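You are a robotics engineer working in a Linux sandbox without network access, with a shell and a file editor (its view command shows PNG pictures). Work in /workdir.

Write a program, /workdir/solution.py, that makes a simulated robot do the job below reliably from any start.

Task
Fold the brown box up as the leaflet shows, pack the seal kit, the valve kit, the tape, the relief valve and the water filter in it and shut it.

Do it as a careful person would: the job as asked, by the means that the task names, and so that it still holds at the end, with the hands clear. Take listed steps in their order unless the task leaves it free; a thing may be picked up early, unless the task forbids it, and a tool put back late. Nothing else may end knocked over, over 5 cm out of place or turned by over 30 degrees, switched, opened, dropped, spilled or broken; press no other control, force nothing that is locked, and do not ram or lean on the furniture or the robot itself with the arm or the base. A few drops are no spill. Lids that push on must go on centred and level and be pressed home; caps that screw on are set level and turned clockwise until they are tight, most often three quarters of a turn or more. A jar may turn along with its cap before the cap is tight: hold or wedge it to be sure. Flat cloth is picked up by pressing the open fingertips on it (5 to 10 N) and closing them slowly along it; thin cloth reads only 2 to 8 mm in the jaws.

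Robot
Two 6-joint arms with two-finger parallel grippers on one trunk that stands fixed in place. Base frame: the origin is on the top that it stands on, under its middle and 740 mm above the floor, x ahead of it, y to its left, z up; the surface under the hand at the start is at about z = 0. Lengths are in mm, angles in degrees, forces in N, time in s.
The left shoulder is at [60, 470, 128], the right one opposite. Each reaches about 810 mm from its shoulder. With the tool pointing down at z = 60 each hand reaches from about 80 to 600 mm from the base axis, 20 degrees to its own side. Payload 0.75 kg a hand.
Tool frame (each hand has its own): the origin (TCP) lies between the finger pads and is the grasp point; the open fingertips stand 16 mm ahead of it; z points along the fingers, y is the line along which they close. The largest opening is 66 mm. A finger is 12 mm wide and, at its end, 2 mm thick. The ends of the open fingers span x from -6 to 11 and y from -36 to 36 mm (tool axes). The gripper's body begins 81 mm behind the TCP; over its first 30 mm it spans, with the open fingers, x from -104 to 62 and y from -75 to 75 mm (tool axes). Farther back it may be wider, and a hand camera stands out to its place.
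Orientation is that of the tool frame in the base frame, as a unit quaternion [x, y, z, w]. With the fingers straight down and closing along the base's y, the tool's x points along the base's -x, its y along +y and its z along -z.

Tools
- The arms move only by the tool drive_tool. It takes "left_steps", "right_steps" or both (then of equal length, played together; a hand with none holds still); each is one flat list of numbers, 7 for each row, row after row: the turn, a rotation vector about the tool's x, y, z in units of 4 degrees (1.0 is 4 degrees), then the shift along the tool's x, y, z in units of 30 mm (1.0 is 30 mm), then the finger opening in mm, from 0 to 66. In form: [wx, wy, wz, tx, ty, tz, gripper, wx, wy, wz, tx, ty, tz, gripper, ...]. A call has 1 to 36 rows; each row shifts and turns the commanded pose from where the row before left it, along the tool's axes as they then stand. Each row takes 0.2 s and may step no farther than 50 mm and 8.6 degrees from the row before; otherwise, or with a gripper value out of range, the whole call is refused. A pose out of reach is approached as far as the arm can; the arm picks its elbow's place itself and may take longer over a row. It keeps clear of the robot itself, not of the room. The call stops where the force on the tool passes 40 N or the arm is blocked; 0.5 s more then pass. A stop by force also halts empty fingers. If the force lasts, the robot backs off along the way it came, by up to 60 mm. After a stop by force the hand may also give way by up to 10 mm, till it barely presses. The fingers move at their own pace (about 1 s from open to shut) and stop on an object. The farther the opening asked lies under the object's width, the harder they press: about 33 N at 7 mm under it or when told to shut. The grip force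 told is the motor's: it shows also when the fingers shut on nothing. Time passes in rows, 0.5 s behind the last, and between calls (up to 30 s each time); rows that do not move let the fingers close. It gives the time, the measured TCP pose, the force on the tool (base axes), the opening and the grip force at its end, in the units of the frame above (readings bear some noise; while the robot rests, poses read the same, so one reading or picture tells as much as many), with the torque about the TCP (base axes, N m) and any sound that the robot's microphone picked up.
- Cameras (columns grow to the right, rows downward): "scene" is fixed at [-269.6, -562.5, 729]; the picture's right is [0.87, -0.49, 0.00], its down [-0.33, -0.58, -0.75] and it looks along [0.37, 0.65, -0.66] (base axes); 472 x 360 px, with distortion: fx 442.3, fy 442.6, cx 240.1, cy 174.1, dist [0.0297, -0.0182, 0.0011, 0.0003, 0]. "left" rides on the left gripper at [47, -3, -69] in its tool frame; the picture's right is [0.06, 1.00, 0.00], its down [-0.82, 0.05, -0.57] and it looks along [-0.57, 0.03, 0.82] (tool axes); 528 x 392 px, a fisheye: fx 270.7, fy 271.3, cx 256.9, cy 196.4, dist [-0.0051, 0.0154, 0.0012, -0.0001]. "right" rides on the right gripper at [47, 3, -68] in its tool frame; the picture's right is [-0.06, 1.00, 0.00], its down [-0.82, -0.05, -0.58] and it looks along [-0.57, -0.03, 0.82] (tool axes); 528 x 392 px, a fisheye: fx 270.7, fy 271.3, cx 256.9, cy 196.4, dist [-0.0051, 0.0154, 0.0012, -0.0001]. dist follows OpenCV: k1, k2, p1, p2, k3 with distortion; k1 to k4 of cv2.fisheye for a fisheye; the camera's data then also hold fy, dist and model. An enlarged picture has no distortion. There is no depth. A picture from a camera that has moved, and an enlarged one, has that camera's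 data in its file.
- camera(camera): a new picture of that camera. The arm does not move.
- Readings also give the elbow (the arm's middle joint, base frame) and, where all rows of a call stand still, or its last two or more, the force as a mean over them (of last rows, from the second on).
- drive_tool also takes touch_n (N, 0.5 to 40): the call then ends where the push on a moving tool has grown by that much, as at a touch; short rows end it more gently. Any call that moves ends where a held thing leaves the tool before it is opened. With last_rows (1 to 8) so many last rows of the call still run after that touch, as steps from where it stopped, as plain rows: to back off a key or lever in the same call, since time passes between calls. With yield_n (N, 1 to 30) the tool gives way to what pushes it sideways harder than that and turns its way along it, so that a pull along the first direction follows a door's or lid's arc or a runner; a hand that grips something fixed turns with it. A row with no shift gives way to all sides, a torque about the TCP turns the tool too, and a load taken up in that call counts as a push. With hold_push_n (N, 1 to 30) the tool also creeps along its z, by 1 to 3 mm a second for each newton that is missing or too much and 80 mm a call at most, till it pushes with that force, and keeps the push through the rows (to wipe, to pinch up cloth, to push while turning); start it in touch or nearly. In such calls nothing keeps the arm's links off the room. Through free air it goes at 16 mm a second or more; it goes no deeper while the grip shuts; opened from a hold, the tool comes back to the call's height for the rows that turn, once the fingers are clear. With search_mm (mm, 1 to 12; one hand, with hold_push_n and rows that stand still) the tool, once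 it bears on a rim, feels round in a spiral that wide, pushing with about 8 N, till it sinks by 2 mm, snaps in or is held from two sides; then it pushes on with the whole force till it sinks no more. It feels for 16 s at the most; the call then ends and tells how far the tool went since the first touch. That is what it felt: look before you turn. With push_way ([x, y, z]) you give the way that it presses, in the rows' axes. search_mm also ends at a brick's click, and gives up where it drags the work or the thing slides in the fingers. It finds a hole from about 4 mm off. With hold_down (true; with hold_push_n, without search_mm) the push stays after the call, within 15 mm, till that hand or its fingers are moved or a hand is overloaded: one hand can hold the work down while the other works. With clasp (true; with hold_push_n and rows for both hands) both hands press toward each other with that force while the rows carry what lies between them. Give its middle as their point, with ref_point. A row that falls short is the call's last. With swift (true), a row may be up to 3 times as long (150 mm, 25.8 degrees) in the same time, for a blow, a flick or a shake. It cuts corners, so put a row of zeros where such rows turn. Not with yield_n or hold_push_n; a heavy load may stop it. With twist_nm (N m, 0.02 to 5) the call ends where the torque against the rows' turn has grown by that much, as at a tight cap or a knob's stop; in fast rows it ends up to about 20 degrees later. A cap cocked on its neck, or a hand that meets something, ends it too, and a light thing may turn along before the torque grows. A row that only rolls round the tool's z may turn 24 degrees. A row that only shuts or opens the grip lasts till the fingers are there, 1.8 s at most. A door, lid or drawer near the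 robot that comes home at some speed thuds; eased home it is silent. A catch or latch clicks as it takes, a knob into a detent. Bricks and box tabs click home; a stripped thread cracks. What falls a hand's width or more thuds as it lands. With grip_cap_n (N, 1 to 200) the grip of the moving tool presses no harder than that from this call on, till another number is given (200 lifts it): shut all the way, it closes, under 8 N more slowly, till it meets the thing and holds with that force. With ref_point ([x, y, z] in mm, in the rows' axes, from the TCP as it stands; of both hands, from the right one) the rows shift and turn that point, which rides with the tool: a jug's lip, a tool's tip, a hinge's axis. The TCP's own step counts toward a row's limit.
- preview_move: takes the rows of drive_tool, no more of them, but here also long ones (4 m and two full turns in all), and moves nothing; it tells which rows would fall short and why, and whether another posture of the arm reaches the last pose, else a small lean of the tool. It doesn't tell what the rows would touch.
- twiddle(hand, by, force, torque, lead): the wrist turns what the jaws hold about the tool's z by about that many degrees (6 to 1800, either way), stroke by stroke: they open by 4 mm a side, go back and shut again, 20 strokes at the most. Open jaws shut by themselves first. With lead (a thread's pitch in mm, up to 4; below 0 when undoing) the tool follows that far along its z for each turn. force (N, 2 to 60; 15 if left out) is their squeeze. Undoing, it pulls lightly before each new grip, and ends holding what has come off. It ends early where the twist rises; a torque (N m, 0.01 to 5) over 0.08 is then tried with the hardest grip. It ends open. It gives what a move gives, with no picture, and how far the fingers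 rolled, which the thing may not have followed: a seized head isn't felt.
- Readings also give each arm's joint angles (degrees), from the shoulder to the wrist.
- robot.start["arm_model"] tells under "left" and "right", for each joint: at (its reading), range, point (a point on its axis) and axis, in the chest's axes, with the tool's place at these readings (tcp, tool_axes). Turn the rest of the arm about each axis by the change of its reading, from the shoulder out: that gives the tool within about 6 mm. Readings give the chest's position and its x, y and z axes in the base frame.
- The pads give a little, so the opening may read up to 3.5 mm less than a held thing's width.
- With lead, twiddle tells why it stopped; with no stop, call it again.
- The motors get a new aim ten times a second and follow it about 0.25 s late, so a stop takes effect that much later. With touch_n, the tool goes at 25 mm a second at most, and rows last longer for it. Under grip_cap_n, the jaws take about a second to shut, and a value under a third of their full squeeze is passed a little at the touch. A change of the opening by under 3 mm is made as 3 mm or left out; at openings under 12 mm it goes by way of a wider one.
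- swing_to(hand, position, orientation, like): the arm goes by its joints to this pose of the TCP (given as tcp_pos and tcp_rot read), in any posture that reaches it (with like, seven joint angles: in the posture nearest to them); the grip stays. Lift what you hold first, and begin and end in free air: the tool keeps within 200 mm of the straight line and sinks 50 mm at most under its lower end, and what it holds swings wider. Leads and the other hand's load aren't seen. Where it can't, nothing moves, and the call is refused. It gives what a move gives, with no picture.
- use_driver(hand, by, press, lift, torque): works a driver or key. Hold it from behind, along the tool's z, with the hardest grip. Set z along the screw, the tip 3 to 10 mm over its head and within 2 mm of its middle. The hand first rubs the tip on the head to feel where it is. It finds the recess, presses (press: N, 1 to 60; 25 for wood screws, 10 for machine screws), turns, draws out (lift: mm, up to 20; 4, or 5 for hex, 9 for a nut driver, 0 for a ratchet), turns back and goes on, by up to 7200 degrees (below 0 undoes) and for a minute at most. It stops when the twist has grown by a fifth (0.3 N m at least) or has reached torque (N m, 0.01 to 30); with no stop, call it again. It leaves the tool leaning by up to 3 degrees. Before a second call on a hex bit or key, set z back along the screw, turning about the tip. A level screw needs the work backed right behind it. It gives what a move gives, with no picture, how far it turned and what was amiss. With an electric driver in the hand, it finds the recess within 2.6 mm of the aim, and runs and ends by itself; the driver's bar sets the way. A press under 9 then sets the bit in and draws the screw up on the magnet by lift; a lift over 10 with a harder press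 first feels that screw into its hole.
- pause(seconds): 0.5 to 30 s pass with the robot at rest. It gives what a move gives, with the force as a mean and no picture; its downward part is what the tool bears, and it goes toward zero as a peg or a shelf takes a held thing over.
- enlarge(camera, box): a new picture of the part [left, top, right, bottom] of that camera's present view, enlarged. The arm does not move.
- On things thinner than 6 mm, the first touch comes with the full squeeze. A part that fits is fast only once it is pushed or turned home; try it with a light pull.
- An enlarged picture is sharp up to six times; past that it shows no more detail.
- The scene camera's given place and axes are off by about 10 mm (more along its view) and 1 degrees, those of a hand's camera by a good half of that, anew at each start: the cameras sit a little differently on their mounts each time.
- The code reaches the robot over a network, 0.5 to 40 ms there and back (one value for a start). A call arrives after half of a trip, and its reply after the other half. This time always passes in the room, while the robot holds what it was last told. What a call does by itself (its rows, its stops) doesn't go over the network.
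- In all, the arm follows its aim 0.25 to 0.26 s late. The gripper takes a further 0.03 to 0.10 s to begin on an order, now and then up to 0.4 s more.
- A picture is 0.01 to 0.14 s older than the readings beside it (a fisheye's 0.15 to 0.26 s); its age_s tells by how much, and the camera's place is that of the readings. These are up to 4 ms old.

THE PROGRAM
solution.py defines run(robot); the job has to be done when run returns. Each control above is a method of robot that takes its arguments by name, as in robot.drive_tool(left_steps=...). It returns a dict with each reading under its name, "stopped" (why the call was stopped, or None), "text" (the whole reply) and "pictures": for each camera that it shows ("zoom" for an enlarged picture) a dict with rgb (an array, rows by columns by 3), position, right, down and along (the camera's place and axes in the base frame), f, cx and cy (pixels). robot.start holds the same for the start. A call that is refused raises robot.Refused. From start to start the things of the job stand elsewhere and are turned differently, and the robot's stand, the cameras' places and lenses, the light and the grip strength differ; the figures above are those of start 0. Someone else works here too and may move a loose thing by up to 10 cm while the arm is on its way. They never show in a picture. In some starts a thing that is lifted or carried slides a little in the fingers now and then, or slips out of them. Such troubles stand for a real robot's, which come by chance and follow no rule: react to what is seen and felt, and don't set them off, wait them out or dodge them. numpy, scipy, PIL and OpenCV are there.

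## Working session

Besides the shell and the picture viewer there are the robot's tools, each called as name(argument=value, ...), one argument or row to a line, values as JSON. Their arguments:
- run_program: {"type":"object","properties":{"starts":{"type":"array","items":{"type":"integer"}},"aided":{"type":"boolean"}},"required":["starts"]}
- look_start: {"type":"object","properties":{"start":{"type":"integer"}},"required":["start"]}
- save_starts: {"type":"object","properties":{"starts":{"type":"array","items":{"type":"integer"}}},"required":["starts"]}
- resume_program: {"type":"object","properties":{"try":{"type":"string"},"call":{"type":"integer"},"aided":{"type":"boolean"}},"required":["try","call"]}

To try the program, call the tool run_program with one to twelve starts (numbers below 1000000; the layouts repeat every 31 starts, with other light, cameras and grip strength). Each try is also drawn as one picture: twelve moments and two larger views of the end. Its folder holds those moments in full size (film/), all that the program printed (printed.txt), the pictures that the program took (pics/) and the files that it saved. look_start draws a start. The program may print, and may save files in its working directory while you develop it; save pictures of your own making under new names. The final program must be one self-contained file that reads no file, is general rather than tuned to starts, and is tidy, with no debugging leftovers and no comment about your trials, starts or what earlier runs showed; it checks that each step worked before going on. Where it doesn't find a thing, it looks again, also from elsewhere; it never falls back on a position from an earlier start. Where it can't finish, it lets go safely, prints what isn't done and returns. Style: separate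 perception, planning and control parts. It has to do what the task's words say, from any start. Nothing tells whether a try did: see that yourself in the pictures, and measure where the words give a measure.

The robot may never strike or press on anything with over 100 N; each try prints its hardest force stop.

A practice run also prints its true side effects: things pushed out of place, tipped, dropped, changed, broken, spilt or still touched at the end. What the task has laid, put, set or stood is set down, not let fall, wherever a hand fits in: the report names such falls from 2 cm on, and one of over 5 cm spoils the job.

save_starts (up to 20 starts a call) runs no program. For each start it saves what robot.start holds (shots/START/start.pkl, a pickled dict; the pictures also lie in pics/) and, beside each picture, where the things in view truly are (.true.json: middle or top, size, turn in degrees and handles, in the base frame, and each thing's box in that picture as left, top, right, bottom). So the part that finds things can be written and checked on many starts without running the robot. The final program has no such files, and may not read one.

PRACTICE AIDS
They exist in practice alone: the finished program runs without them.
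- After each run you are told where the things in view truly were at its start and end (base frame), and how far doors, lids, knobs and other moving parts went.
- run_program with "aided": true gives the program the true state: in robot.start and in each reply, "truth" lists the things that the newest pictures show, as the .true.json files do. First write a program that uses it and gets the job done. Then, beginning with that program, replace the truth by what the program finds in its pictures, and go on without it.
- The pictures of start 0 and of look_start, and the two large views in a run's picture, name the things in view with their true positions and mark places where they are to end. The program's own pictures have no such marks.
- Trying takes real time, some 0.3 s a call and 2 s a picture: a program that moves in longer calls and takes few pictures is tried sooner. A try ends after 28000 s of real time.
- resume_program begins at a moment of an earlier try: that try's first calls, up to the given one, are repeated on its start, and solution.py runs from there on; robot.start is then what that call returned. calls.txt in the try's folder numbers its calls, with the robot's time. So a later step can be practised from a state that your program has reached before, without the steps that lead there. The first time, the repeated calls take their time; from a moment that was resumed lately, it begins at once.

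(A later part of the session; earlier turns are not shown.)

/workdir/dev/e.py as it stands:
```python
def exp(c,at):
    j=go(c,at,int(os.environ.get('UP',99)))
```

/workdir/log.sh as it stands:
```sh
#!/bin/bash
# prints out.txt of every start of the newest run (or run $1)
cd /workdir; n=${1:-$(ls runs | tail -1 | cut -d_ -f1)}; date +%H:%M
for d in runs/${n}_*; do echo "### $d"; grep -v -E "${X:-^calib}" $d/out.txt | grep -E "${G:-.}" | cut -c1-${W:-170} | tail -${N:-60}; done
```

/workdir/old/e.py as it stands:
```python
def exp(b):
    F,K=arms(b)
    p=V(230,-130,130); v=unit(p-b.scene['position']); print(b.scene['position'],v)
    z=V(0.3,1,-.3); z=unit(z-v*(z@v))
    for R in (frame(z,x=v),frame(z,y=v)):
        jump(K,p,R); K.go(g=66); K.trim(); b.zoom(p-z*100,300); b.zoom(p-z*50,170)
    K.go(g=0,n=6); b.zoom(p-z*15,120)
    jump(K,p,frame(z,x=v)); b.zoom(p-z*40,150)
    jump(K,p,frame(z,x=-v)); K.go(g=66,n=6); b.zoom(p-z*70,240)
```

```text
truly, at the start (base frame, mm): brown box middle [60.0, 146.0, 2.0], turned -1.0 degrees; seal kit middle [26.0, -149.0, 22.0], turned 5.0 degrees; brown box inside top [60.0, 148.0, 3.0], turned -1.0 degrees; valve kit middle [37.0, -249.0, 22.0], turned 10.0 degrees; tape middle [125.0, -138.0, 21.0], turned -83.0 degrees; relief valve middle [142.0, -236.0, 23.0], turned -83.0 degrees; water filter middle [220.0, -177.0, 23.0], turned 7.0 degrees; brown box right lid wing middle [187.0, 358.0, 2.0], turned to 0.0 degrees (shut 90.0, open 0.0); orange t-shirt middle [616.0, -284.0, 46.0], its own corners (two of the hem, then the upper outer ends) [[518.0, -241.0, 2.0], [550.0, -260.0, 1.0], [520.0, -324.0, 30.0], [520.0, -309.0, 4.0]], the middle of its top edge [675.0, -305.0, 79.0], 12% lying open; brown box right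 back ear middle [196.0, 251.0, 2.0], turned to 0.0 degrees (shut 90.0, open 0.0); spares board middle [116.0, -189.0, 6.0], turned -83.0 degrees; brown box lid flap middle [67.0, 456.0, 2.0], turned to 0.0 degrees (shut 90.0, open 0.0); box leaflet middle [422.0, 87.0, 133.0], turned -90.0 degrees; brown box lid middle [65.0, 357.0, 2.0], turned to 0.0 degrees (shut 90.0, open 0.0)
truly, at the end (base frame, mm): brown box middle [177.0, 17.0, 2.0], turned 4.0 degrees; brown box wall top middle [182.0, -61.0, 55.0], turned to 80.8 degrees (shut 90.0, open 0.0); spares board middle [116.0, -189.0, 6.0], turned -83.0 degrees; brown box back wall middle [171.0, 99.0, 28.0], turned to 87.8 degrees (shut 90.0, open 0.0); brown box front wall middle [182.0, -65.0, 28.0], turned to 89.5 degrees (shut 90.0, open 0.0); brown box left back ear middle [94.0, 90.0, 28.0], turned to 89.5 degrees (shut 90.0, open 0.0); brown box inner wall middle [182.0, -58.0, 30.0], turned to 98.4 degrees (shut 90.0, open 0.0); brown box lid middle [176.0, 24.0, 51.0], turned to 94.6 degrees (shut 90.0, open 0.0); brown box lid flap middle [181.0, -53.0, 26.0], turned to 85.2 degrees (shut 90.0, open 0.0); box leaflet middle [423.0, 87.0, 133.0], turned -90.0 degrees; brown box right lid wing middle [274.0, 28.0, 31.0], turned to 101.3 degrees (shut 90.0, open 0.0); brown box right side middle [282.0, 24.0, 28.0], turned to 91.3 degrees (shut 90.0, open 0.0); brown box left lid wing middle [78.0, 15.0, 31.0], turned to 99.7 degrees (shut 90.0, open 0.0); brown box left side middle [71.0, 9.0, 28.0], turned to 90.6 degrees (shut 90.0, open 0.0)
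truly, parts that move: brown box right lid wing turns from 90 (shut) to 0 (open) degrees: 0 at the start, 0 to 172 on the way, 101.3 at the end; brown box right back ear turns from 90 (shut) to 0 (open) degrees: 0 at the start, -63 to 154.8 on the way, 89.5 at the end; brown box lid flap turns from 90 (shut) to 0 (open) degrees: 0 at the start, -20.2 to 119.2 on the way, 85.2 at the end; brown box lid turns from 90 (shut) to 0 (open) degrees: 0 at the start, -0.7 to 94.6 on the way, 94.6 at the end; brown box back wall turns from 90 (shut) to 0 (open) degrees: -0 at the start, -1.4 to 90.5 on the way, 87.8 at the end; brown box right side turns from 90 (shut) to 0 (open) degrees: 0 at the start, 0 to 156.1 on the way, 91.3 at the end; brown box right front ear turns from 90 (shut) to 0 (open) degrees: -0 at the start, -63 to 152.3 on the way, 89.6 at the end; brown box front wall turns from 90 (shut) to 0 (open) degrees: -0 at the start, -2.3 to 90.5 on the way, 89.5 at the end
Trying again: the left arm does not reach.

start 419: the program ran to its end; ended at 897 s after 558 calls; force stops 0; side effects: none; picture: runs/071_start419/film.png
truly, at the start (base frame, mm): brown box middle [192.0, -58.0, 2.0], turned 170.0 degrees; seal kit middle [236.0, 209.0, 22.0], turned 178.0 degrees; brown box inside top [192.0, -60.0, 3.0], turned 170.0 degrees; valve kit middle [236.0, 309.0, 22.0], turned -177.0 degrees; tape middle [136.0, 209.0, 21.0], turned 90.0 degrees; relief valve middle [131.0, 309.0, 23.0], turned 90.0 degrees; water filter middle [46.0, 259.0, 23.0], turned -180.0 degrees; brown box left lid wing middle [274.0, -292.0, 2.0], turned to 0.0 degrees (shut 90.0, open 0.0); brown box lid flap middle [136.0, -363.0, 2.0], turned to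 0.0 degrees (shut 90.0, open 0.0); brown box left back ear middle [304.0, -188.0, 2.0], turned to 0.0 degrees (shut 90.0, open 0.0); brown box lid middle [154.0, -266.0, 2.0], turned to 0.0 degrees (shut 90.0, open 0.0); spares board middle [151.0, 259.0, 6.0], turned 90.0 degrees; brown box back wall middle [173.0, -165.0, 2.0], turned to -0.0 degrees (shut 90.0, open 0.0); brown box inner wall middle [222.0, 106.0, 2.0], turned to -0.0 degrees (shut 90.0, open 0.0); brown box left side middle [323.0, -82.0, 2.0], turned to 0.0 degrees (shut 90.0, open 0.0)
truly, at the end (base frame, mm): spares board middle [151.0, 259.0, 6.0], turned 90.0 degrees; brown box back wall middle [180.0, -110.0, 28.0], turned to 87.8 degrees (shut 90.0, open 0.0); brown box left back ear middle [257.0, -110.0, 27.0], turned to 89.5 degrees (shut 90.0, open 0.0); brown box wall top middle [187.0, 51.0, 55.0], turned to 79.6 degrees (shut 90.0, open 0.0); brown box lid middle [184.0, -35.0, 51.0], turned to 94.6 degrees (shut 90.0, open 0.0); brown box front wall middle [188.0, 54.0, 28.0], turned to 89.6 degrees (shut 90.0, open 0.0); brown box inner wall middle [187.0, 47.0, 30.0], turned to 99.5 degrees (shut 90.0, open 0.0); brown box lid flap middle [187.0, 42.0, 26.0], turned to 85.2 degrees (shut 90.0, open 0.0); brown box left lid wing middle [281.0, -37.0, 31.0], turned to 101.8 degrees (shut 90.0, open 0.0); brown box left side middle [290.0, -33.0, 28.0], turned to 91.2 degrees (shut 90.0, open 0.0); brown box right side middle [78.0, -23.0, 28.0], turned to 91.1 degrees (shut 90.0, open 0.0)
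truly, parts that move: brown box left lid wing turns from 90 (shut) to 0 (open) degrees: 0 at the start, -0.2 to 172 on the way, 101.8 at the end; brown box lid flap turns from 90 (shut) to 0 (open) degrees: 0 at the start, -23.9 to 122.9 on the way, 85.2 at the end; brown box left back ear turns from 90 (shut) to 0 (open) degrees: 0 at the start, -70.5 to 155 on the way, 89.5 at the end; brown box lid turns from 90 (shut) to 0 (open) degrees: 0 at the start, -0.7 to 94.6 on the way, 94.6 at the end; brown box back wall turns from 90 (shut) to 0 (open) degrees: -0 at the start, -1.1 to 90.5 on the way, 87.8 at the end; brown box inner wall turns from 90 (shut) to 0 (open) degrees: -0 at the start, -0 to 108.5 on the way, 99.5 at the end; brown box left side turns from 90 (shut) to 0 (open) degrees: 0 at the start, 0 to 158.6 on the way, 91.2 at the end; brown box right lid wing turns from 90 (shut) to 0 (open) degrees: 0 at the start, 0 to 172 on the way, 102 at the end

start 420: the program ran to its end; ended at 1022 s after 656 calls; force stops 0; side effects: none; picture: runs/071_start420/film.png
truly, at the start (base frame, mm): brown box middle [73.0, 154.0, 2.0], turned 4.0 degrees; seal kit middle [59.0, -198.0, 22.0], turned -3.0 degrees; brown box inside top [73.0, 156.0, 3.0], turned 4.0 degrees; valve kit middle [58.0, -298.0, 22.0], turned 2.0 degrees; tape middle [159.0, -199.0, 21.0], turned -91.0 degrees; relief valve middle [163.0, -299.0, 23.0], turned -91.0 degrees; water filter middle [248.0, -250.0, 23.0], turned -1.0 degrees; brown box right lid wing middle [181.0, 376.0, 2.0], turned to 0.0 degrees (shut 90.0, open 0.0); orange t-shirt middle [616.0, -284.0, 46.0], its own corners (two of the hem, then the upper outer ends) [[518.0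, -241.0, 2.0], [550.0, -260.0, 1.0], [520.0, -324.0, 30.0], [520.0, -309.0, 4.0]], the middle of its top edge [675.0, -305.0, 79.0], 12% lying open; brown box right back ear middle [199.0, 270.0, 2.0], turned to 0.0 degrees (shut 90.0, open 0.0); box leaflet middle [385.0, 135.0, 133.0], turned -95.0 degrees; spares board middle [143.0, -249.0, 6.0], turned -91.0 degrees; brown box lid middle [59.0, 365.0, 2.0], turned to 0.0 degrees (shut 90.0, open 0.0); brown box right side middle [206.0, 163.0, 2.0], turned to 0.0 degrees (shut 90.0, open 0.0); brown box back wall middle [66.0, 262.0, 2.0], turned to -0.0 degrees (shut 90.0, open 0.0)
truly, at the end (base frame, mm): brown box middle [168.0, -6.0, 2.0], turned -3.0 degrees; seal kit middle [116.0, 25.0, 13.0], turned -94.0 degrees; brown box inside top [168.0, -5.0, 3.0], turned -3.0 degrees; valve kit middle [224.0, 16.0, 13.0], turned -92.0 degrees; tape middle [153.0, -43.0, 12.0], turned -93.0 degrees; relief valve middle [212.0, -46.0, 14.0], turned -93.0 degrees; water filter middle [169.0, 32.0, 14.0], turned -3.0 degrees; brown box lid flap middle [182.0, 285.0, 56.0], turned to 59.3 degrees (shut 90.0, open 0.0); brown box right lid wing middle [276.0, 198.0, 40.0], turned to 101.9 degrees (shut 90.0, open 0.0); brown box left lid wing middle [80.0, 207.0, 40.0], turned to 101.7 degrees (shut 90.0, open 0.0); brown box lid middle [178.0, 203.0, 20.0], turned to 8.2 degrees (shut 90.0, open 0.0); brown box wall top middle [165.0, -85.0, 55.0], turned to 78.5 degrees (shut 90.0, open 0.0); spares board middle [143.0, -249.0, 6.0], turned -91.0 degrees; brown box front wall middle [164.0, -88.0, 28.0], turned to 89.6 degrees (shut 90.0, open 0.0); box leaflet middle [388.0, 135.0, 133.0], turned -94.0 degrees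; brown box inner wall middle [165.0, -81.0, 30.0], turned to 100.6 degrees (shut 90.0, open 0.0)
truly, parts that move: brown box right lid wing turns from 90 (shut) to 0 (open) degrees: 0 at the start, 0 to 172 on the way, 101.9 at the end; brown box right back ear turns from 90 (shut) to 0 (open) degrees: 0 at the start, -67.9 to 156.1 on the way, 91.4 at the end; brown box lid turns from 90 (shut) to 0 (open) degrees: 0 at the start, -0.6 to 29.1 on the way, 8.2 at the end; brown box right side turns from 90 (shut) to 0 (open) degrees: 0 at the start, 0 to 157.7 on the way, 91.2 at the end; brown box back wall turns from 90 (shut) to 0 (open) degrees: -0 at the start, -1.3 to 38.6 on the way, 3.3 at the end; brown box right front ear turns from 90 (shut) to 0 (open) degrees: -0 at the start, -67.9 to 151.7 on the way, 89.6 at the end; brown box front wall turns from 90 (shut) to 0 (open) degrees: -0 at the start, -3.3 to 90.4 on the way, 89.6 at the end; brown box left front ear turns from 90 (shut) to 0 (open) degrees: -0 at the start, -69.9 to 148.3 on the way, 89.6 at the end
Trying again: the valve kit is not between the fingers.
Trying again: the lid is not down.
Trying again: an arm has no free way.
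Trying again: an arm has no free way.
Trying again: an arm has no free way.

start 425: the program ran to its end; ended at 1014 s after 642 calls; force stops 0; side effects: none; picture: runs/071_start425/film.png
truly, at the start (base frame, mm): brown box middle [88.0, 164.0, 2.0], turned -9.0 degrees; seal kit middle [9.0, -190.0, 22.0], turned 9.0 degrees; brown box inside top [88.0, 166.0, 3.0], turned -9.0 degrees; valve kit middle [27.0, -288.0, 22.0], turned 14.0 degrees; tape middle [107.0, -172.0, 21.0], turned -79.0 degrees; relief valve middle [130.0, -269.0, 23.0], turned -79.0 degrees; water filter middle [205.0, -204.0, 23.0], turned 11.0 degrees; brown box right lid wing middle [243.0, 357.0, 2.0], turned to 0.0 degrees (shut 90.0, open 0.0); brown box lid flap middle [137.0, 470.0, 2.0], turned to 0.0 degrees (shut 90.0, open 0.0); brown box right back ear middle [236.0, 249.0, 2.0], turned to 0.0 degrees (shut 90.0, open 0.0); brown box lid middle [121.0, 373.0, 2.0], turned to 0.0 degrees (shut 90.0, open 0.0); box leaflet middle [391.0, 100.0, 133.0], turned -89.0 degrees; orange t-shirt middle [617.0, -284.0, 46.0], its own corners (two of the hem, then the upper outer ends) [[518.0, -241.0, 2.0], [550.0, -259.0, 1.0], [520.0, -323.0, 30.0], [520.0, -309.0, 4.0]], the middle of its top edge [675.0, -305.0, 79.0], 12% lying open; brown box back wall middle [105.0, 271.0, 2.0], turned to -0.0 degrees (shut 90.0, open 0.0)
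truly, at the end (base frame, mm): spares board middle [102.0, -224.0, 6.0], turned -79.0 degrees; brown box back wall middle [171.0, 107.0, 28.0], turned to 88.6 degrees (shut 90.0, open 0.0); brown box wall top middle [187.0, -53.0, 55.0], turned to 80.1 degrees (shut 90.0, open 0.0); brown box front wall middle [188.0, -56.0, 28.0], turned to 89.6 degrees (shut 90.0, open 0.0); box leaflet middle [391.0, 100.0, 133.0], turned -89.0 degrees; brown box inner wall middle [187.0, -49.0, 30.0], turned to 99.0 degrees (shut 90.0, open 0.0); brown box lid middle [179.0, 32.0, 51.0], turned to 93.9 degrees (shut 90.0, open 0.0); brown box lid flap middle [186.0, -45.0, 26.0], turned to 86.1 degrees (shut 90.0, open 0.0); brown box right side middle [285.0, 36.0, 28.0], turned to 91.2 degrees (shut 90.0, open 0.0); brown box left lid wing middle [77.0, 19.0, 31.0], turned to 88.1 degrees (shut 90.0, open 0.0); brown box left side middle [73.0, 15.0, 28.0], turned to 89.6 degrees (shut 90.0, open 0.0)
truly, parts that move: brown box right lid wing turns from 90 (shut) to 0 (open) degrees: 0 at the start, 0 to 172 on the way, 101.7 at the end; brown box lid flap turns from 90 (shut) to 0 (open) degrees: 0 at the start, -21.4 to 116.6 on the way, 86.1 at the end; brown box right back ear turns from 90 (shut) to 0 (open) degrees: 0 at the start, -69.5 to 155.3 on the way, 90.5 at the end; brown box lid turns from 90 (shut) to 0 (open) degrees: 0 at the start, -0.6 to 93.9 on the way, 93.9 at the end; brown box back wall turns from 90 (shut) to 0 (open) degrees: -0 at the start, -1.4 to 90.5 on the way, 88.6 at the end; brown box right side turns from 90 (shut) to 0 (open) degrees: 0 at the start, 0 to 158.2 on the way, 91.2 at the end; brown box left back ear turns from 90 (shut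) to 0 (open) degrees: 0 at the start, -66.1 to 151.3 on the way, 89.5 at the end; brown box front wall turns from 90 (shut) to 0 (open) degrees: -0 at the start, -2.1 to 90.3 on the way, 89.6 at the end
Trying again: the back wall does not stand.

start 429: the program ran to its end; ended at 1086 s after 711 calls; force stops 0; side effects: none; picture: runs/071_start429/film.png
truly, at the start (base frame, mm): brown box middle [71.0, 164.0, 2.0], turned -9.0 degrees; seal kit middle [23.0, -162.0, 22.0], turned 2.0 degrees; brown box inside top [71.0, 165.0, 3.0], turned -9.0 degrees; valve kit middle [30.0, -262.0, 22.0], turned 7.0 degrees; tape middle [123.0, -155.0, 21.0], turned -86.0 degrees; relief valve middle [135.0, -255.0, 23.0], turned -86.0 degrees; water filter middle [216.0, -199.0, 23.0], turned 4.0 degrees; brown box right lid wing middle [225.0, 357.0, 2.0], turned to 0.0 degrees (shut 90.0, open 0.0); brown box lid flap middle [118.0, 470.0, 2.0], turned to 0.0 degrees (shut 90.0, open 0.0); brown box right back ear middle [219.0, 249.0, 2.0], turned to 0.0 degrees (shut 90.0, open 0.0); brown box lid middle [103.0, 372.0, 2.0], turned to 0.0 degrees (shut 90.0, open 0.0); spares board middle [111.0, -206.0, 6.0], turned -86.0 degrees; brown box back wall middle [87.0, 271.0, 2.0], turned to -0.0 degrees (shut 90.0, open 0.0); box leaflet middle [450.0, 70.0, 133.0], turned -82.0 degrees; brown box right side middle [202.0, 143.0, 2.0], turned to 0.0 degrees (shut 90.0, open 0.0); orange t-shirt middle [616.0, -284.0, 46.0], its own corners (two of the hem, then the upper outer ends) [[518.0, -241.0, 2.0], [550.0, -260.0, 1.0], [520.0, -324.0, 30.0], [520.0, -309.0, 4.0]], the middle of its top edge [675.0, -305.0, 79.0], 12% lying open
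truly, at the end (base frame, mm): brown box middle [172.0, 26.0, 2.0], turned 5.0 degrees; spares board middle [111.0, -206.0, 6.0], turned -86.0 degrees; brown box back wall middle [164.0, 108.0, 28.0], turned to 88.7 degrees (shut 90.0, open 0.0); brown box wall top middle [179.0, -52.0, 55.0], turned to 78.4 degrees (shut 90.0, open 0.0); brown box front wall middle [179.0, -55.0, 28.0], turned to 89.6 degrees (shut 90.0, open 0.0); brown box inner wall middle [179.0, -48.0, 30.0], turned to 100.7 degrees (shut 90.0, open 0.0); brown box lid middle [171.0, 32.0, 51.0], turned to 93.6 degrees (shut 90.0, open 0.0); brown box lid flap middle [178.0, -44.0, 26.0], turned to 86.4 degrees (shut 90.0, open 0.0); brown box right lid wing middle [269.0, 39.0, 31.0], turned to 101.7 degrees (shut 90.0, open 0.0); brown box right side middle [278.0, 36.0, 28.0], turned to 89.6 degrees (shut 90.0, open 0.0); brown box left lid wing middle [74.0, 21.0, 31.0], turned to 101.5 degrees (shut 90.0, open 0.0); brown box left side middle [66.0, 17.0, 28.0], turned to 91.2 degrees (shut 90.0, open 0.0); box leaflet middle [451.0, 70.0, 133.0], turned -82.0 degrees
truly, parts that move: brown box right lid wing turns from 90 (shut) to 0 (open) degrees: 0 at the start, -0.2 to 172 on the way, 101.7 at the end; brown box lid flap turns from 90 (shut) to 0 (open) degrees: 0 at the start, -22.9 to 126.5 on the way, 86.4 at the end; brown box right back ear turns from 90 (shut) to 0 (open) degrees: 0 at the start, -68.5 to 155.4 on the way, 91.6 at the end; brown box lid turns from 90 (shut) to 0 (open) degrees: 0 at the start, -0.6 to 93.6 on the way, 93.6 at the end; brown box back wall turns from 90 (shut) to 0 (open) degrees: -0 at the start, -1.3 to 90.5 on the way, 88.7 at the end;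 brown box right side turns from 90 (shut) to 0 (open) degrees: 0 at the start, 0 to 158 on the way, 89.6 at the end; brown box front wall turns from 90 (shut) to 0 (open) degrees: -0 at the start, -3 to 90.5 on the way, 89.6 at the end; brown box left side turns from 90 (shut) to 0 (open) degrees: 0 at the start, 0 to 158.1 on the way, 91.2 at the end
Trying again: the left arm does not reach.
Trying again: the left arm does not reach.
Trying again: the left arm does not reach.

start 433: the program ran to its end; ended at 202 s after 141 calls; force stops 0; side effects: none; picture: runs/071_start433/film.png
truly, at the start (base frame, mm): brown box middle [91.0, 166.0, 2.0], turned -8.0 degrees; seal kit middle [26.0, -159.0, 22.0], turned 6.0 degrees; brown box inside top [91.0, 168.0, 3.0], turned -8.0 degrees; valve kit middle [40.0, -258.0, 22.0], turned 11.0 degrees; tape middle [125.0, -146.0, 21.0], turned -82.0 degrees; relief valve middle [144.0, -244.0, 23.0], turned -82.0 degrees; water filter middle [221.0, -183.0, 23.0], turned 8.0 degrees; box leaflet middle [408.0, 80.0, 133.0], turned -94.0 degrees; brown box right front ear middle [208.0, 41.0, 2.0], turned to -0.0 degrees (shut 90.0, open 0.0); brown box right side middle [223.0, 147.0, 2.0], turned to 0.0 degrees (shut 90.0, open 0.0); brown box wall top middle [72.0, 29.0, 2.0], turned to -0.0 degrees (shut 90.0, open 0.0); brown box inner wall middle [67.0, 0.0, 2.0], turned to -0.0 degrees (shut 90.0, open 0.0); brown box front wall middle [76.0, 59.0, 2.0], turned to -0.0 degrees (shut 90.0, open 0.0); spares board middle [117.0, -197.0, 6.0], turned -82.0 degrees; brown box right back ear middle [238.0, 254.0, 2.0], turned to 0.0 degrees (shut 90.0, open 0.0); brown box back wall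 middle [106.0, 273.0, 2.0], turned to -0.0 degrees (shut 90.0, open 0.0)
truly, at the end (base frame, mm): brown box middle [94.0, 165.0, 2.0], turned -8.0 degrees; seal kit middle [26.0, -159.0, 22.0], turned 6.0 degrees; brown box inside top [94.0, 167.0, 3.0], turned -8.0 degrees; valve kit middle [40.0, -258.0, 22.0], turned 11.0 degrees; tape middle [125.0, -146.0, 21.0], turned -82.0 degrees; relief valve middle [144.0, -244.0, 23.0], turned -82.0 degrees; water filter middle [221.0, -183.0, 23.0], turned 8.0 degrees; brown box right front ear middle [201.0, 48.0, 29.0], turned to -39.8 degrees (shut 90.0, open 0.0); brown box right side middle [197.0, 150.0, 28.0], turned to 94.0 degrees (shut 90.0, open 0.0); brown box front wall middle [78.0, 58.0, 2.0], turned to 0.0 degrees (shut 90.0, open 0.0); brown box wall top middle [73.0, 29.0, 2.0], turned to -0.0 degrees (shut 90.0, open 0.0); brown box right back ear middle [230.0, 247.0, 29.0], turned to -39.8 degrees (shut 90.0, open 0.0); brown box inner wall middle [69.0, 0.0, 2.0], turned to -0.0 degrees (shut 90.0, open 0.0); box leaflet middle [408.0, 80.0, 133.0], turned -94.0 degrees; brown box back wall middle [109.0, 272.0, 2.0], turned to 0.0 degrees (shut 90.0, open 0.0); brown box left side middle [-38.0, 185.0, 2.0], turned to 0.0 degrees (shut 90.0, open 0.0)
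truly, parts that move: brown box right front ear turns from 90 (shut) to 0 (open) degrees: -0 at the start, -72 to 0.2 on the way, -39.8 at the end; brown box right side turns from 90 (shut) to 0 (open) degrees: 0 at the start, 0 to 159 on the way, 94 at the end; brown box wall top turns from 90 (shut) to 0 (open) degrees: -0 at the start, -0 to -0 on the way, -0 at the end; brown box inner wall turns from 90 (shut) to 0 (open) degrees: -0 at the start, -0 to -0 on the way, -0 at the end; brown box front wall turns from 90 (shut) to 0 (open) degrees: -0 at the start, -0 to 0.1 on the way, 0 at the end; brown box right back ear turns from 90 (shut) to 0 (open) degrees: 0 at the start, -72 to 0 on the way, -39.8 at the end; brown box back wall turns from 90 (shut) to 0 (open) degrees: -0 at the start, -0 to 0.1 on the way, 0 at the end; brown box lid turns from 90 (shut) to 0 (open) degrees: 0 at the start, 0 to 0 on the way, 0 at the end
Trying again: a move fell short.
Trying again: a move fell short.
Trying again: a move fell short.
Trying again: a move fell short.
```

```bash
cd /workdir && G="^(TROUBLE|EXC|real)" W=190 N=7 ./log.sh
```

```text
02:17
### runs/071_start321
real 1892 cpu 71 [177 -21 177] rim=79 inner=100 back=88 lid=95 flap=85 rw~102 lw~102
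### runs/071_start328
TROUBLE #47 a move fell short | play < play < work < lift_edge < lift_side < fold_side [60 171 -19] 
TROUBLE #71 stopped in row 4 (left hand): the arm was blocked (hand on something outside); the command | play < work < lift_edge < lift_side < fold_side [59 171 -20] 
TROUBLE #125 a move fell short | play < work < overfold < fold_side [69 172 -19] rs=136 rbe=-3 rfe=-3
TROUBLE #146 a move fell short | play < play < work < overfold < fold_side [61 173 -19] rs=131 rbe=-1 rfe=-1
TROUBLE #181 stopped in row 2 (left hand): the arm was blocked (hand on something outside); the command | play < play < work < overfold < fold_side [69 177 -20] rs=132 rbe=-1 rfe=-1
EXC play:1509 < play:1518 < work:1885 < overfold:1907 < fold_side:1975 < attempt:2446 < go:2573 < exp:2600 < run:2542 <run_path>.Trouble: stopped in row 2 (left hand): the arm was blocked (h
real 540 cpu 25 [69 177 -20] rs=132 rbe=-1 rfe=-1
### runs/071_start331
real 2001 cpu 77 [179 27 4] rim=78 inner=101 back=88 lid=93 flap=87 rw~102 lw~102
### runs/071_start335
real 2030 cpu 80 [167 23 -4] rim=81 inner=98 back=88 lid=95 flap~85 rw~102 lw~102
### runs/071_start403
TROUBLE #431 a move fell short | play < try_travel < travel < raise_wing < fold_wing [164 44 9] rim=79 inner=100 back=33 lid=9 flap~-4 lw~102
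real 2091 cpu 80 [173 25 4] rim=79 inner=100 back=88 lid=94 flap=86 rw~101 lw~102
### runs/071_start404
TROUBLE #138 the left arm does not reach | steps_along < work < lift_edge < lift_side < fold_side [164 215 2] rs=92 rbe=-37 rfe=-37
real 1978 cpu 77 [172 24 5] rim=80 inner=100 back=88 lid=95 flap~85 rw~102 lw~102
### runs/071_start411
TROUBLE #157 the left arm does not reach | steps_along < work < lift_edge < lift_side < fold_side [166 213 1] rs=92 rbe~-34 rfe=-34
real 2084 cpu 82 [177 17 4] rim=81 inner=98 back=88 lid=95 flap=85 rw~102 lw~100
### runs/071_start419
real 1845 cpu 70 [184 -28 177] rim=80 inner=100 back=88 lid=95 flap=85 rw~102 lw~102
### runs/071_start420
TROUBLE #596 the lid is not down | shut [168 -6 -3] rim=78 inner=101 back~3 lid=8 flap=59 rw=102 lw=102
TROUBLE #611 an arm has no free way | travel < approach < tuck_lid < shut [168 -6 -3] rim=78 inner=101 back~3 lid=8 flap=59 rw=102 lw=102
TROUBLE #626 an arm has no free way | travel < approach < tuck_lid < shut [168 -6 -3] rim=78 inner=101 back~3 lid=8 flap=59 rw=102 lw=102
TROUBLE #641 an arm has no free way | travel < approach < tuck_lid < shut [168 -6 -3] rim=78 inner=101 back~3 lid=8 flap=59 rw=102 lw=102
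TROUBLE #656 an arm has no free way | travel < approach < tuck_lid < shut [168 -6 -3] rim=78 inner=101 back~3 lid=8 flap=59 rw=102 lw=102
EXC travel:1569 < approach:1770 < tuck_lid:2326 < shut:2354 < attempt:2446 < go:2573 < exp:2600 < run:2542 <run_path>.Trouble: an arm has no free way
real 2064 cpu 90 [168 -6 -3] rim=78 inner=101 back~3 lid=8 flap=59 rw=102 lw=102
### runs/071_start425
TROUBLE #376 the back wall does not stand | raise_back [171 32 9] rim=80 inner=99 lid=12 flap=-5
real 2075 cpu 82 [180 25 6] rim=80 inner=99 back=89 lid=94 flap~86 rw~102 lw~88
### runs/071_start429
TROUBLE #147 the left arm does not reach | steps_along < work < lift_edge < lift_side < fold_side [156 213 2] rs=92 rbe~-36 rfe=-36
TROUBLE #186 the left arm does not reach | steps_along < work < lift_edge < lift_side < fold_side [159 214 2] rs=92 rbe~-36 rfe=-36
TROUBLE #225 the left arm does not reach | steps_along < work < lift_edge < lift_side < fold_side [163 215 3] rs=92 rbe=-36 rfe=-36
real 2154 cpu 87 [172 26 5] rim=78 inner=101 back=89 lid=94 flap=86 rw~102 lw~102
### runs/071_start433
TROUBLE #97 a move fell short | play < try_travel < travel < approach < slide_to [94 165 -8] rs=94 rbe=-40 rfe=-40
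TROUBLE #108 a move fell short | play < try_travel < travel < approach < slide_to [94 165 -8] rs=94 rbe=-40 rfe=-40
TROUBLE #119 a move fell short | play < try_travel < travel < approach < slide_to [94 165 -8] rs=94 rbe=-40 rfe=-40
TROUBLE #130 a move fell short | play < try_travel < travel < approach < slide_to [94 165 -8] rs=94 rbe=-40 rfe=-40
TROUBLE #141 a move fell short | play < try_travel < travel < approach < slide_to [94 165 -8] rs=94 rbe=-40 rfe=-40
EXC play:1517 < try_travel:1597 < travel:1567 < approach:1770 < slide_to:2387 < attempt:2445 < go:2573 < exp:2600 < run:2542 <run_path>.Trouble: a move fell short
real 426 cpu 24 [94 165 -8] rs=94 rbe=-40 rfe=-40
```

```bash
cd /workdir && rm -rf src_v8 && cp -r src src_v8 && wc -l src/*.py dev/dbg.py && cat mk.sh && cat log.sh && ls runs | tail -14
```

```text
   141 src/a_geometry.py
   224 src/b_models.py
   477 src/c_perception.py
   457 src/e_planning.py
   226 src/f_control.py
   277 src/g_cell.py
   669 src/h_job.py
   127 dev/dbg.py
  2598 total
cd /workdir; cat src/*.py dev/dbg.py dev/e.py > solution.py; rm -rf /tmp/inst; mkdir -m 777 /tmp/inst
#!/bin/bash
# prints out.txt of every start of the newest run (or run $1)
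cd /workdir; n=${1:-$(ls runs | tail -1 | cut -d_ -f1)}; date +%H:%M
for d in runs/${n}_*; do echo "### $d"; grep -v -E "${X:-^calib}" $d/out.txt | grep -E "${G:-.}" | cut -c1-${W:-170} | tail -${N:-60}; done
069_start335
070_start328
071_start321
071_start328
071_start331
071_start335
071_start403
071_start404
071_start411
071_start419
071_start420
071_start425
071_start429
071_start433
```

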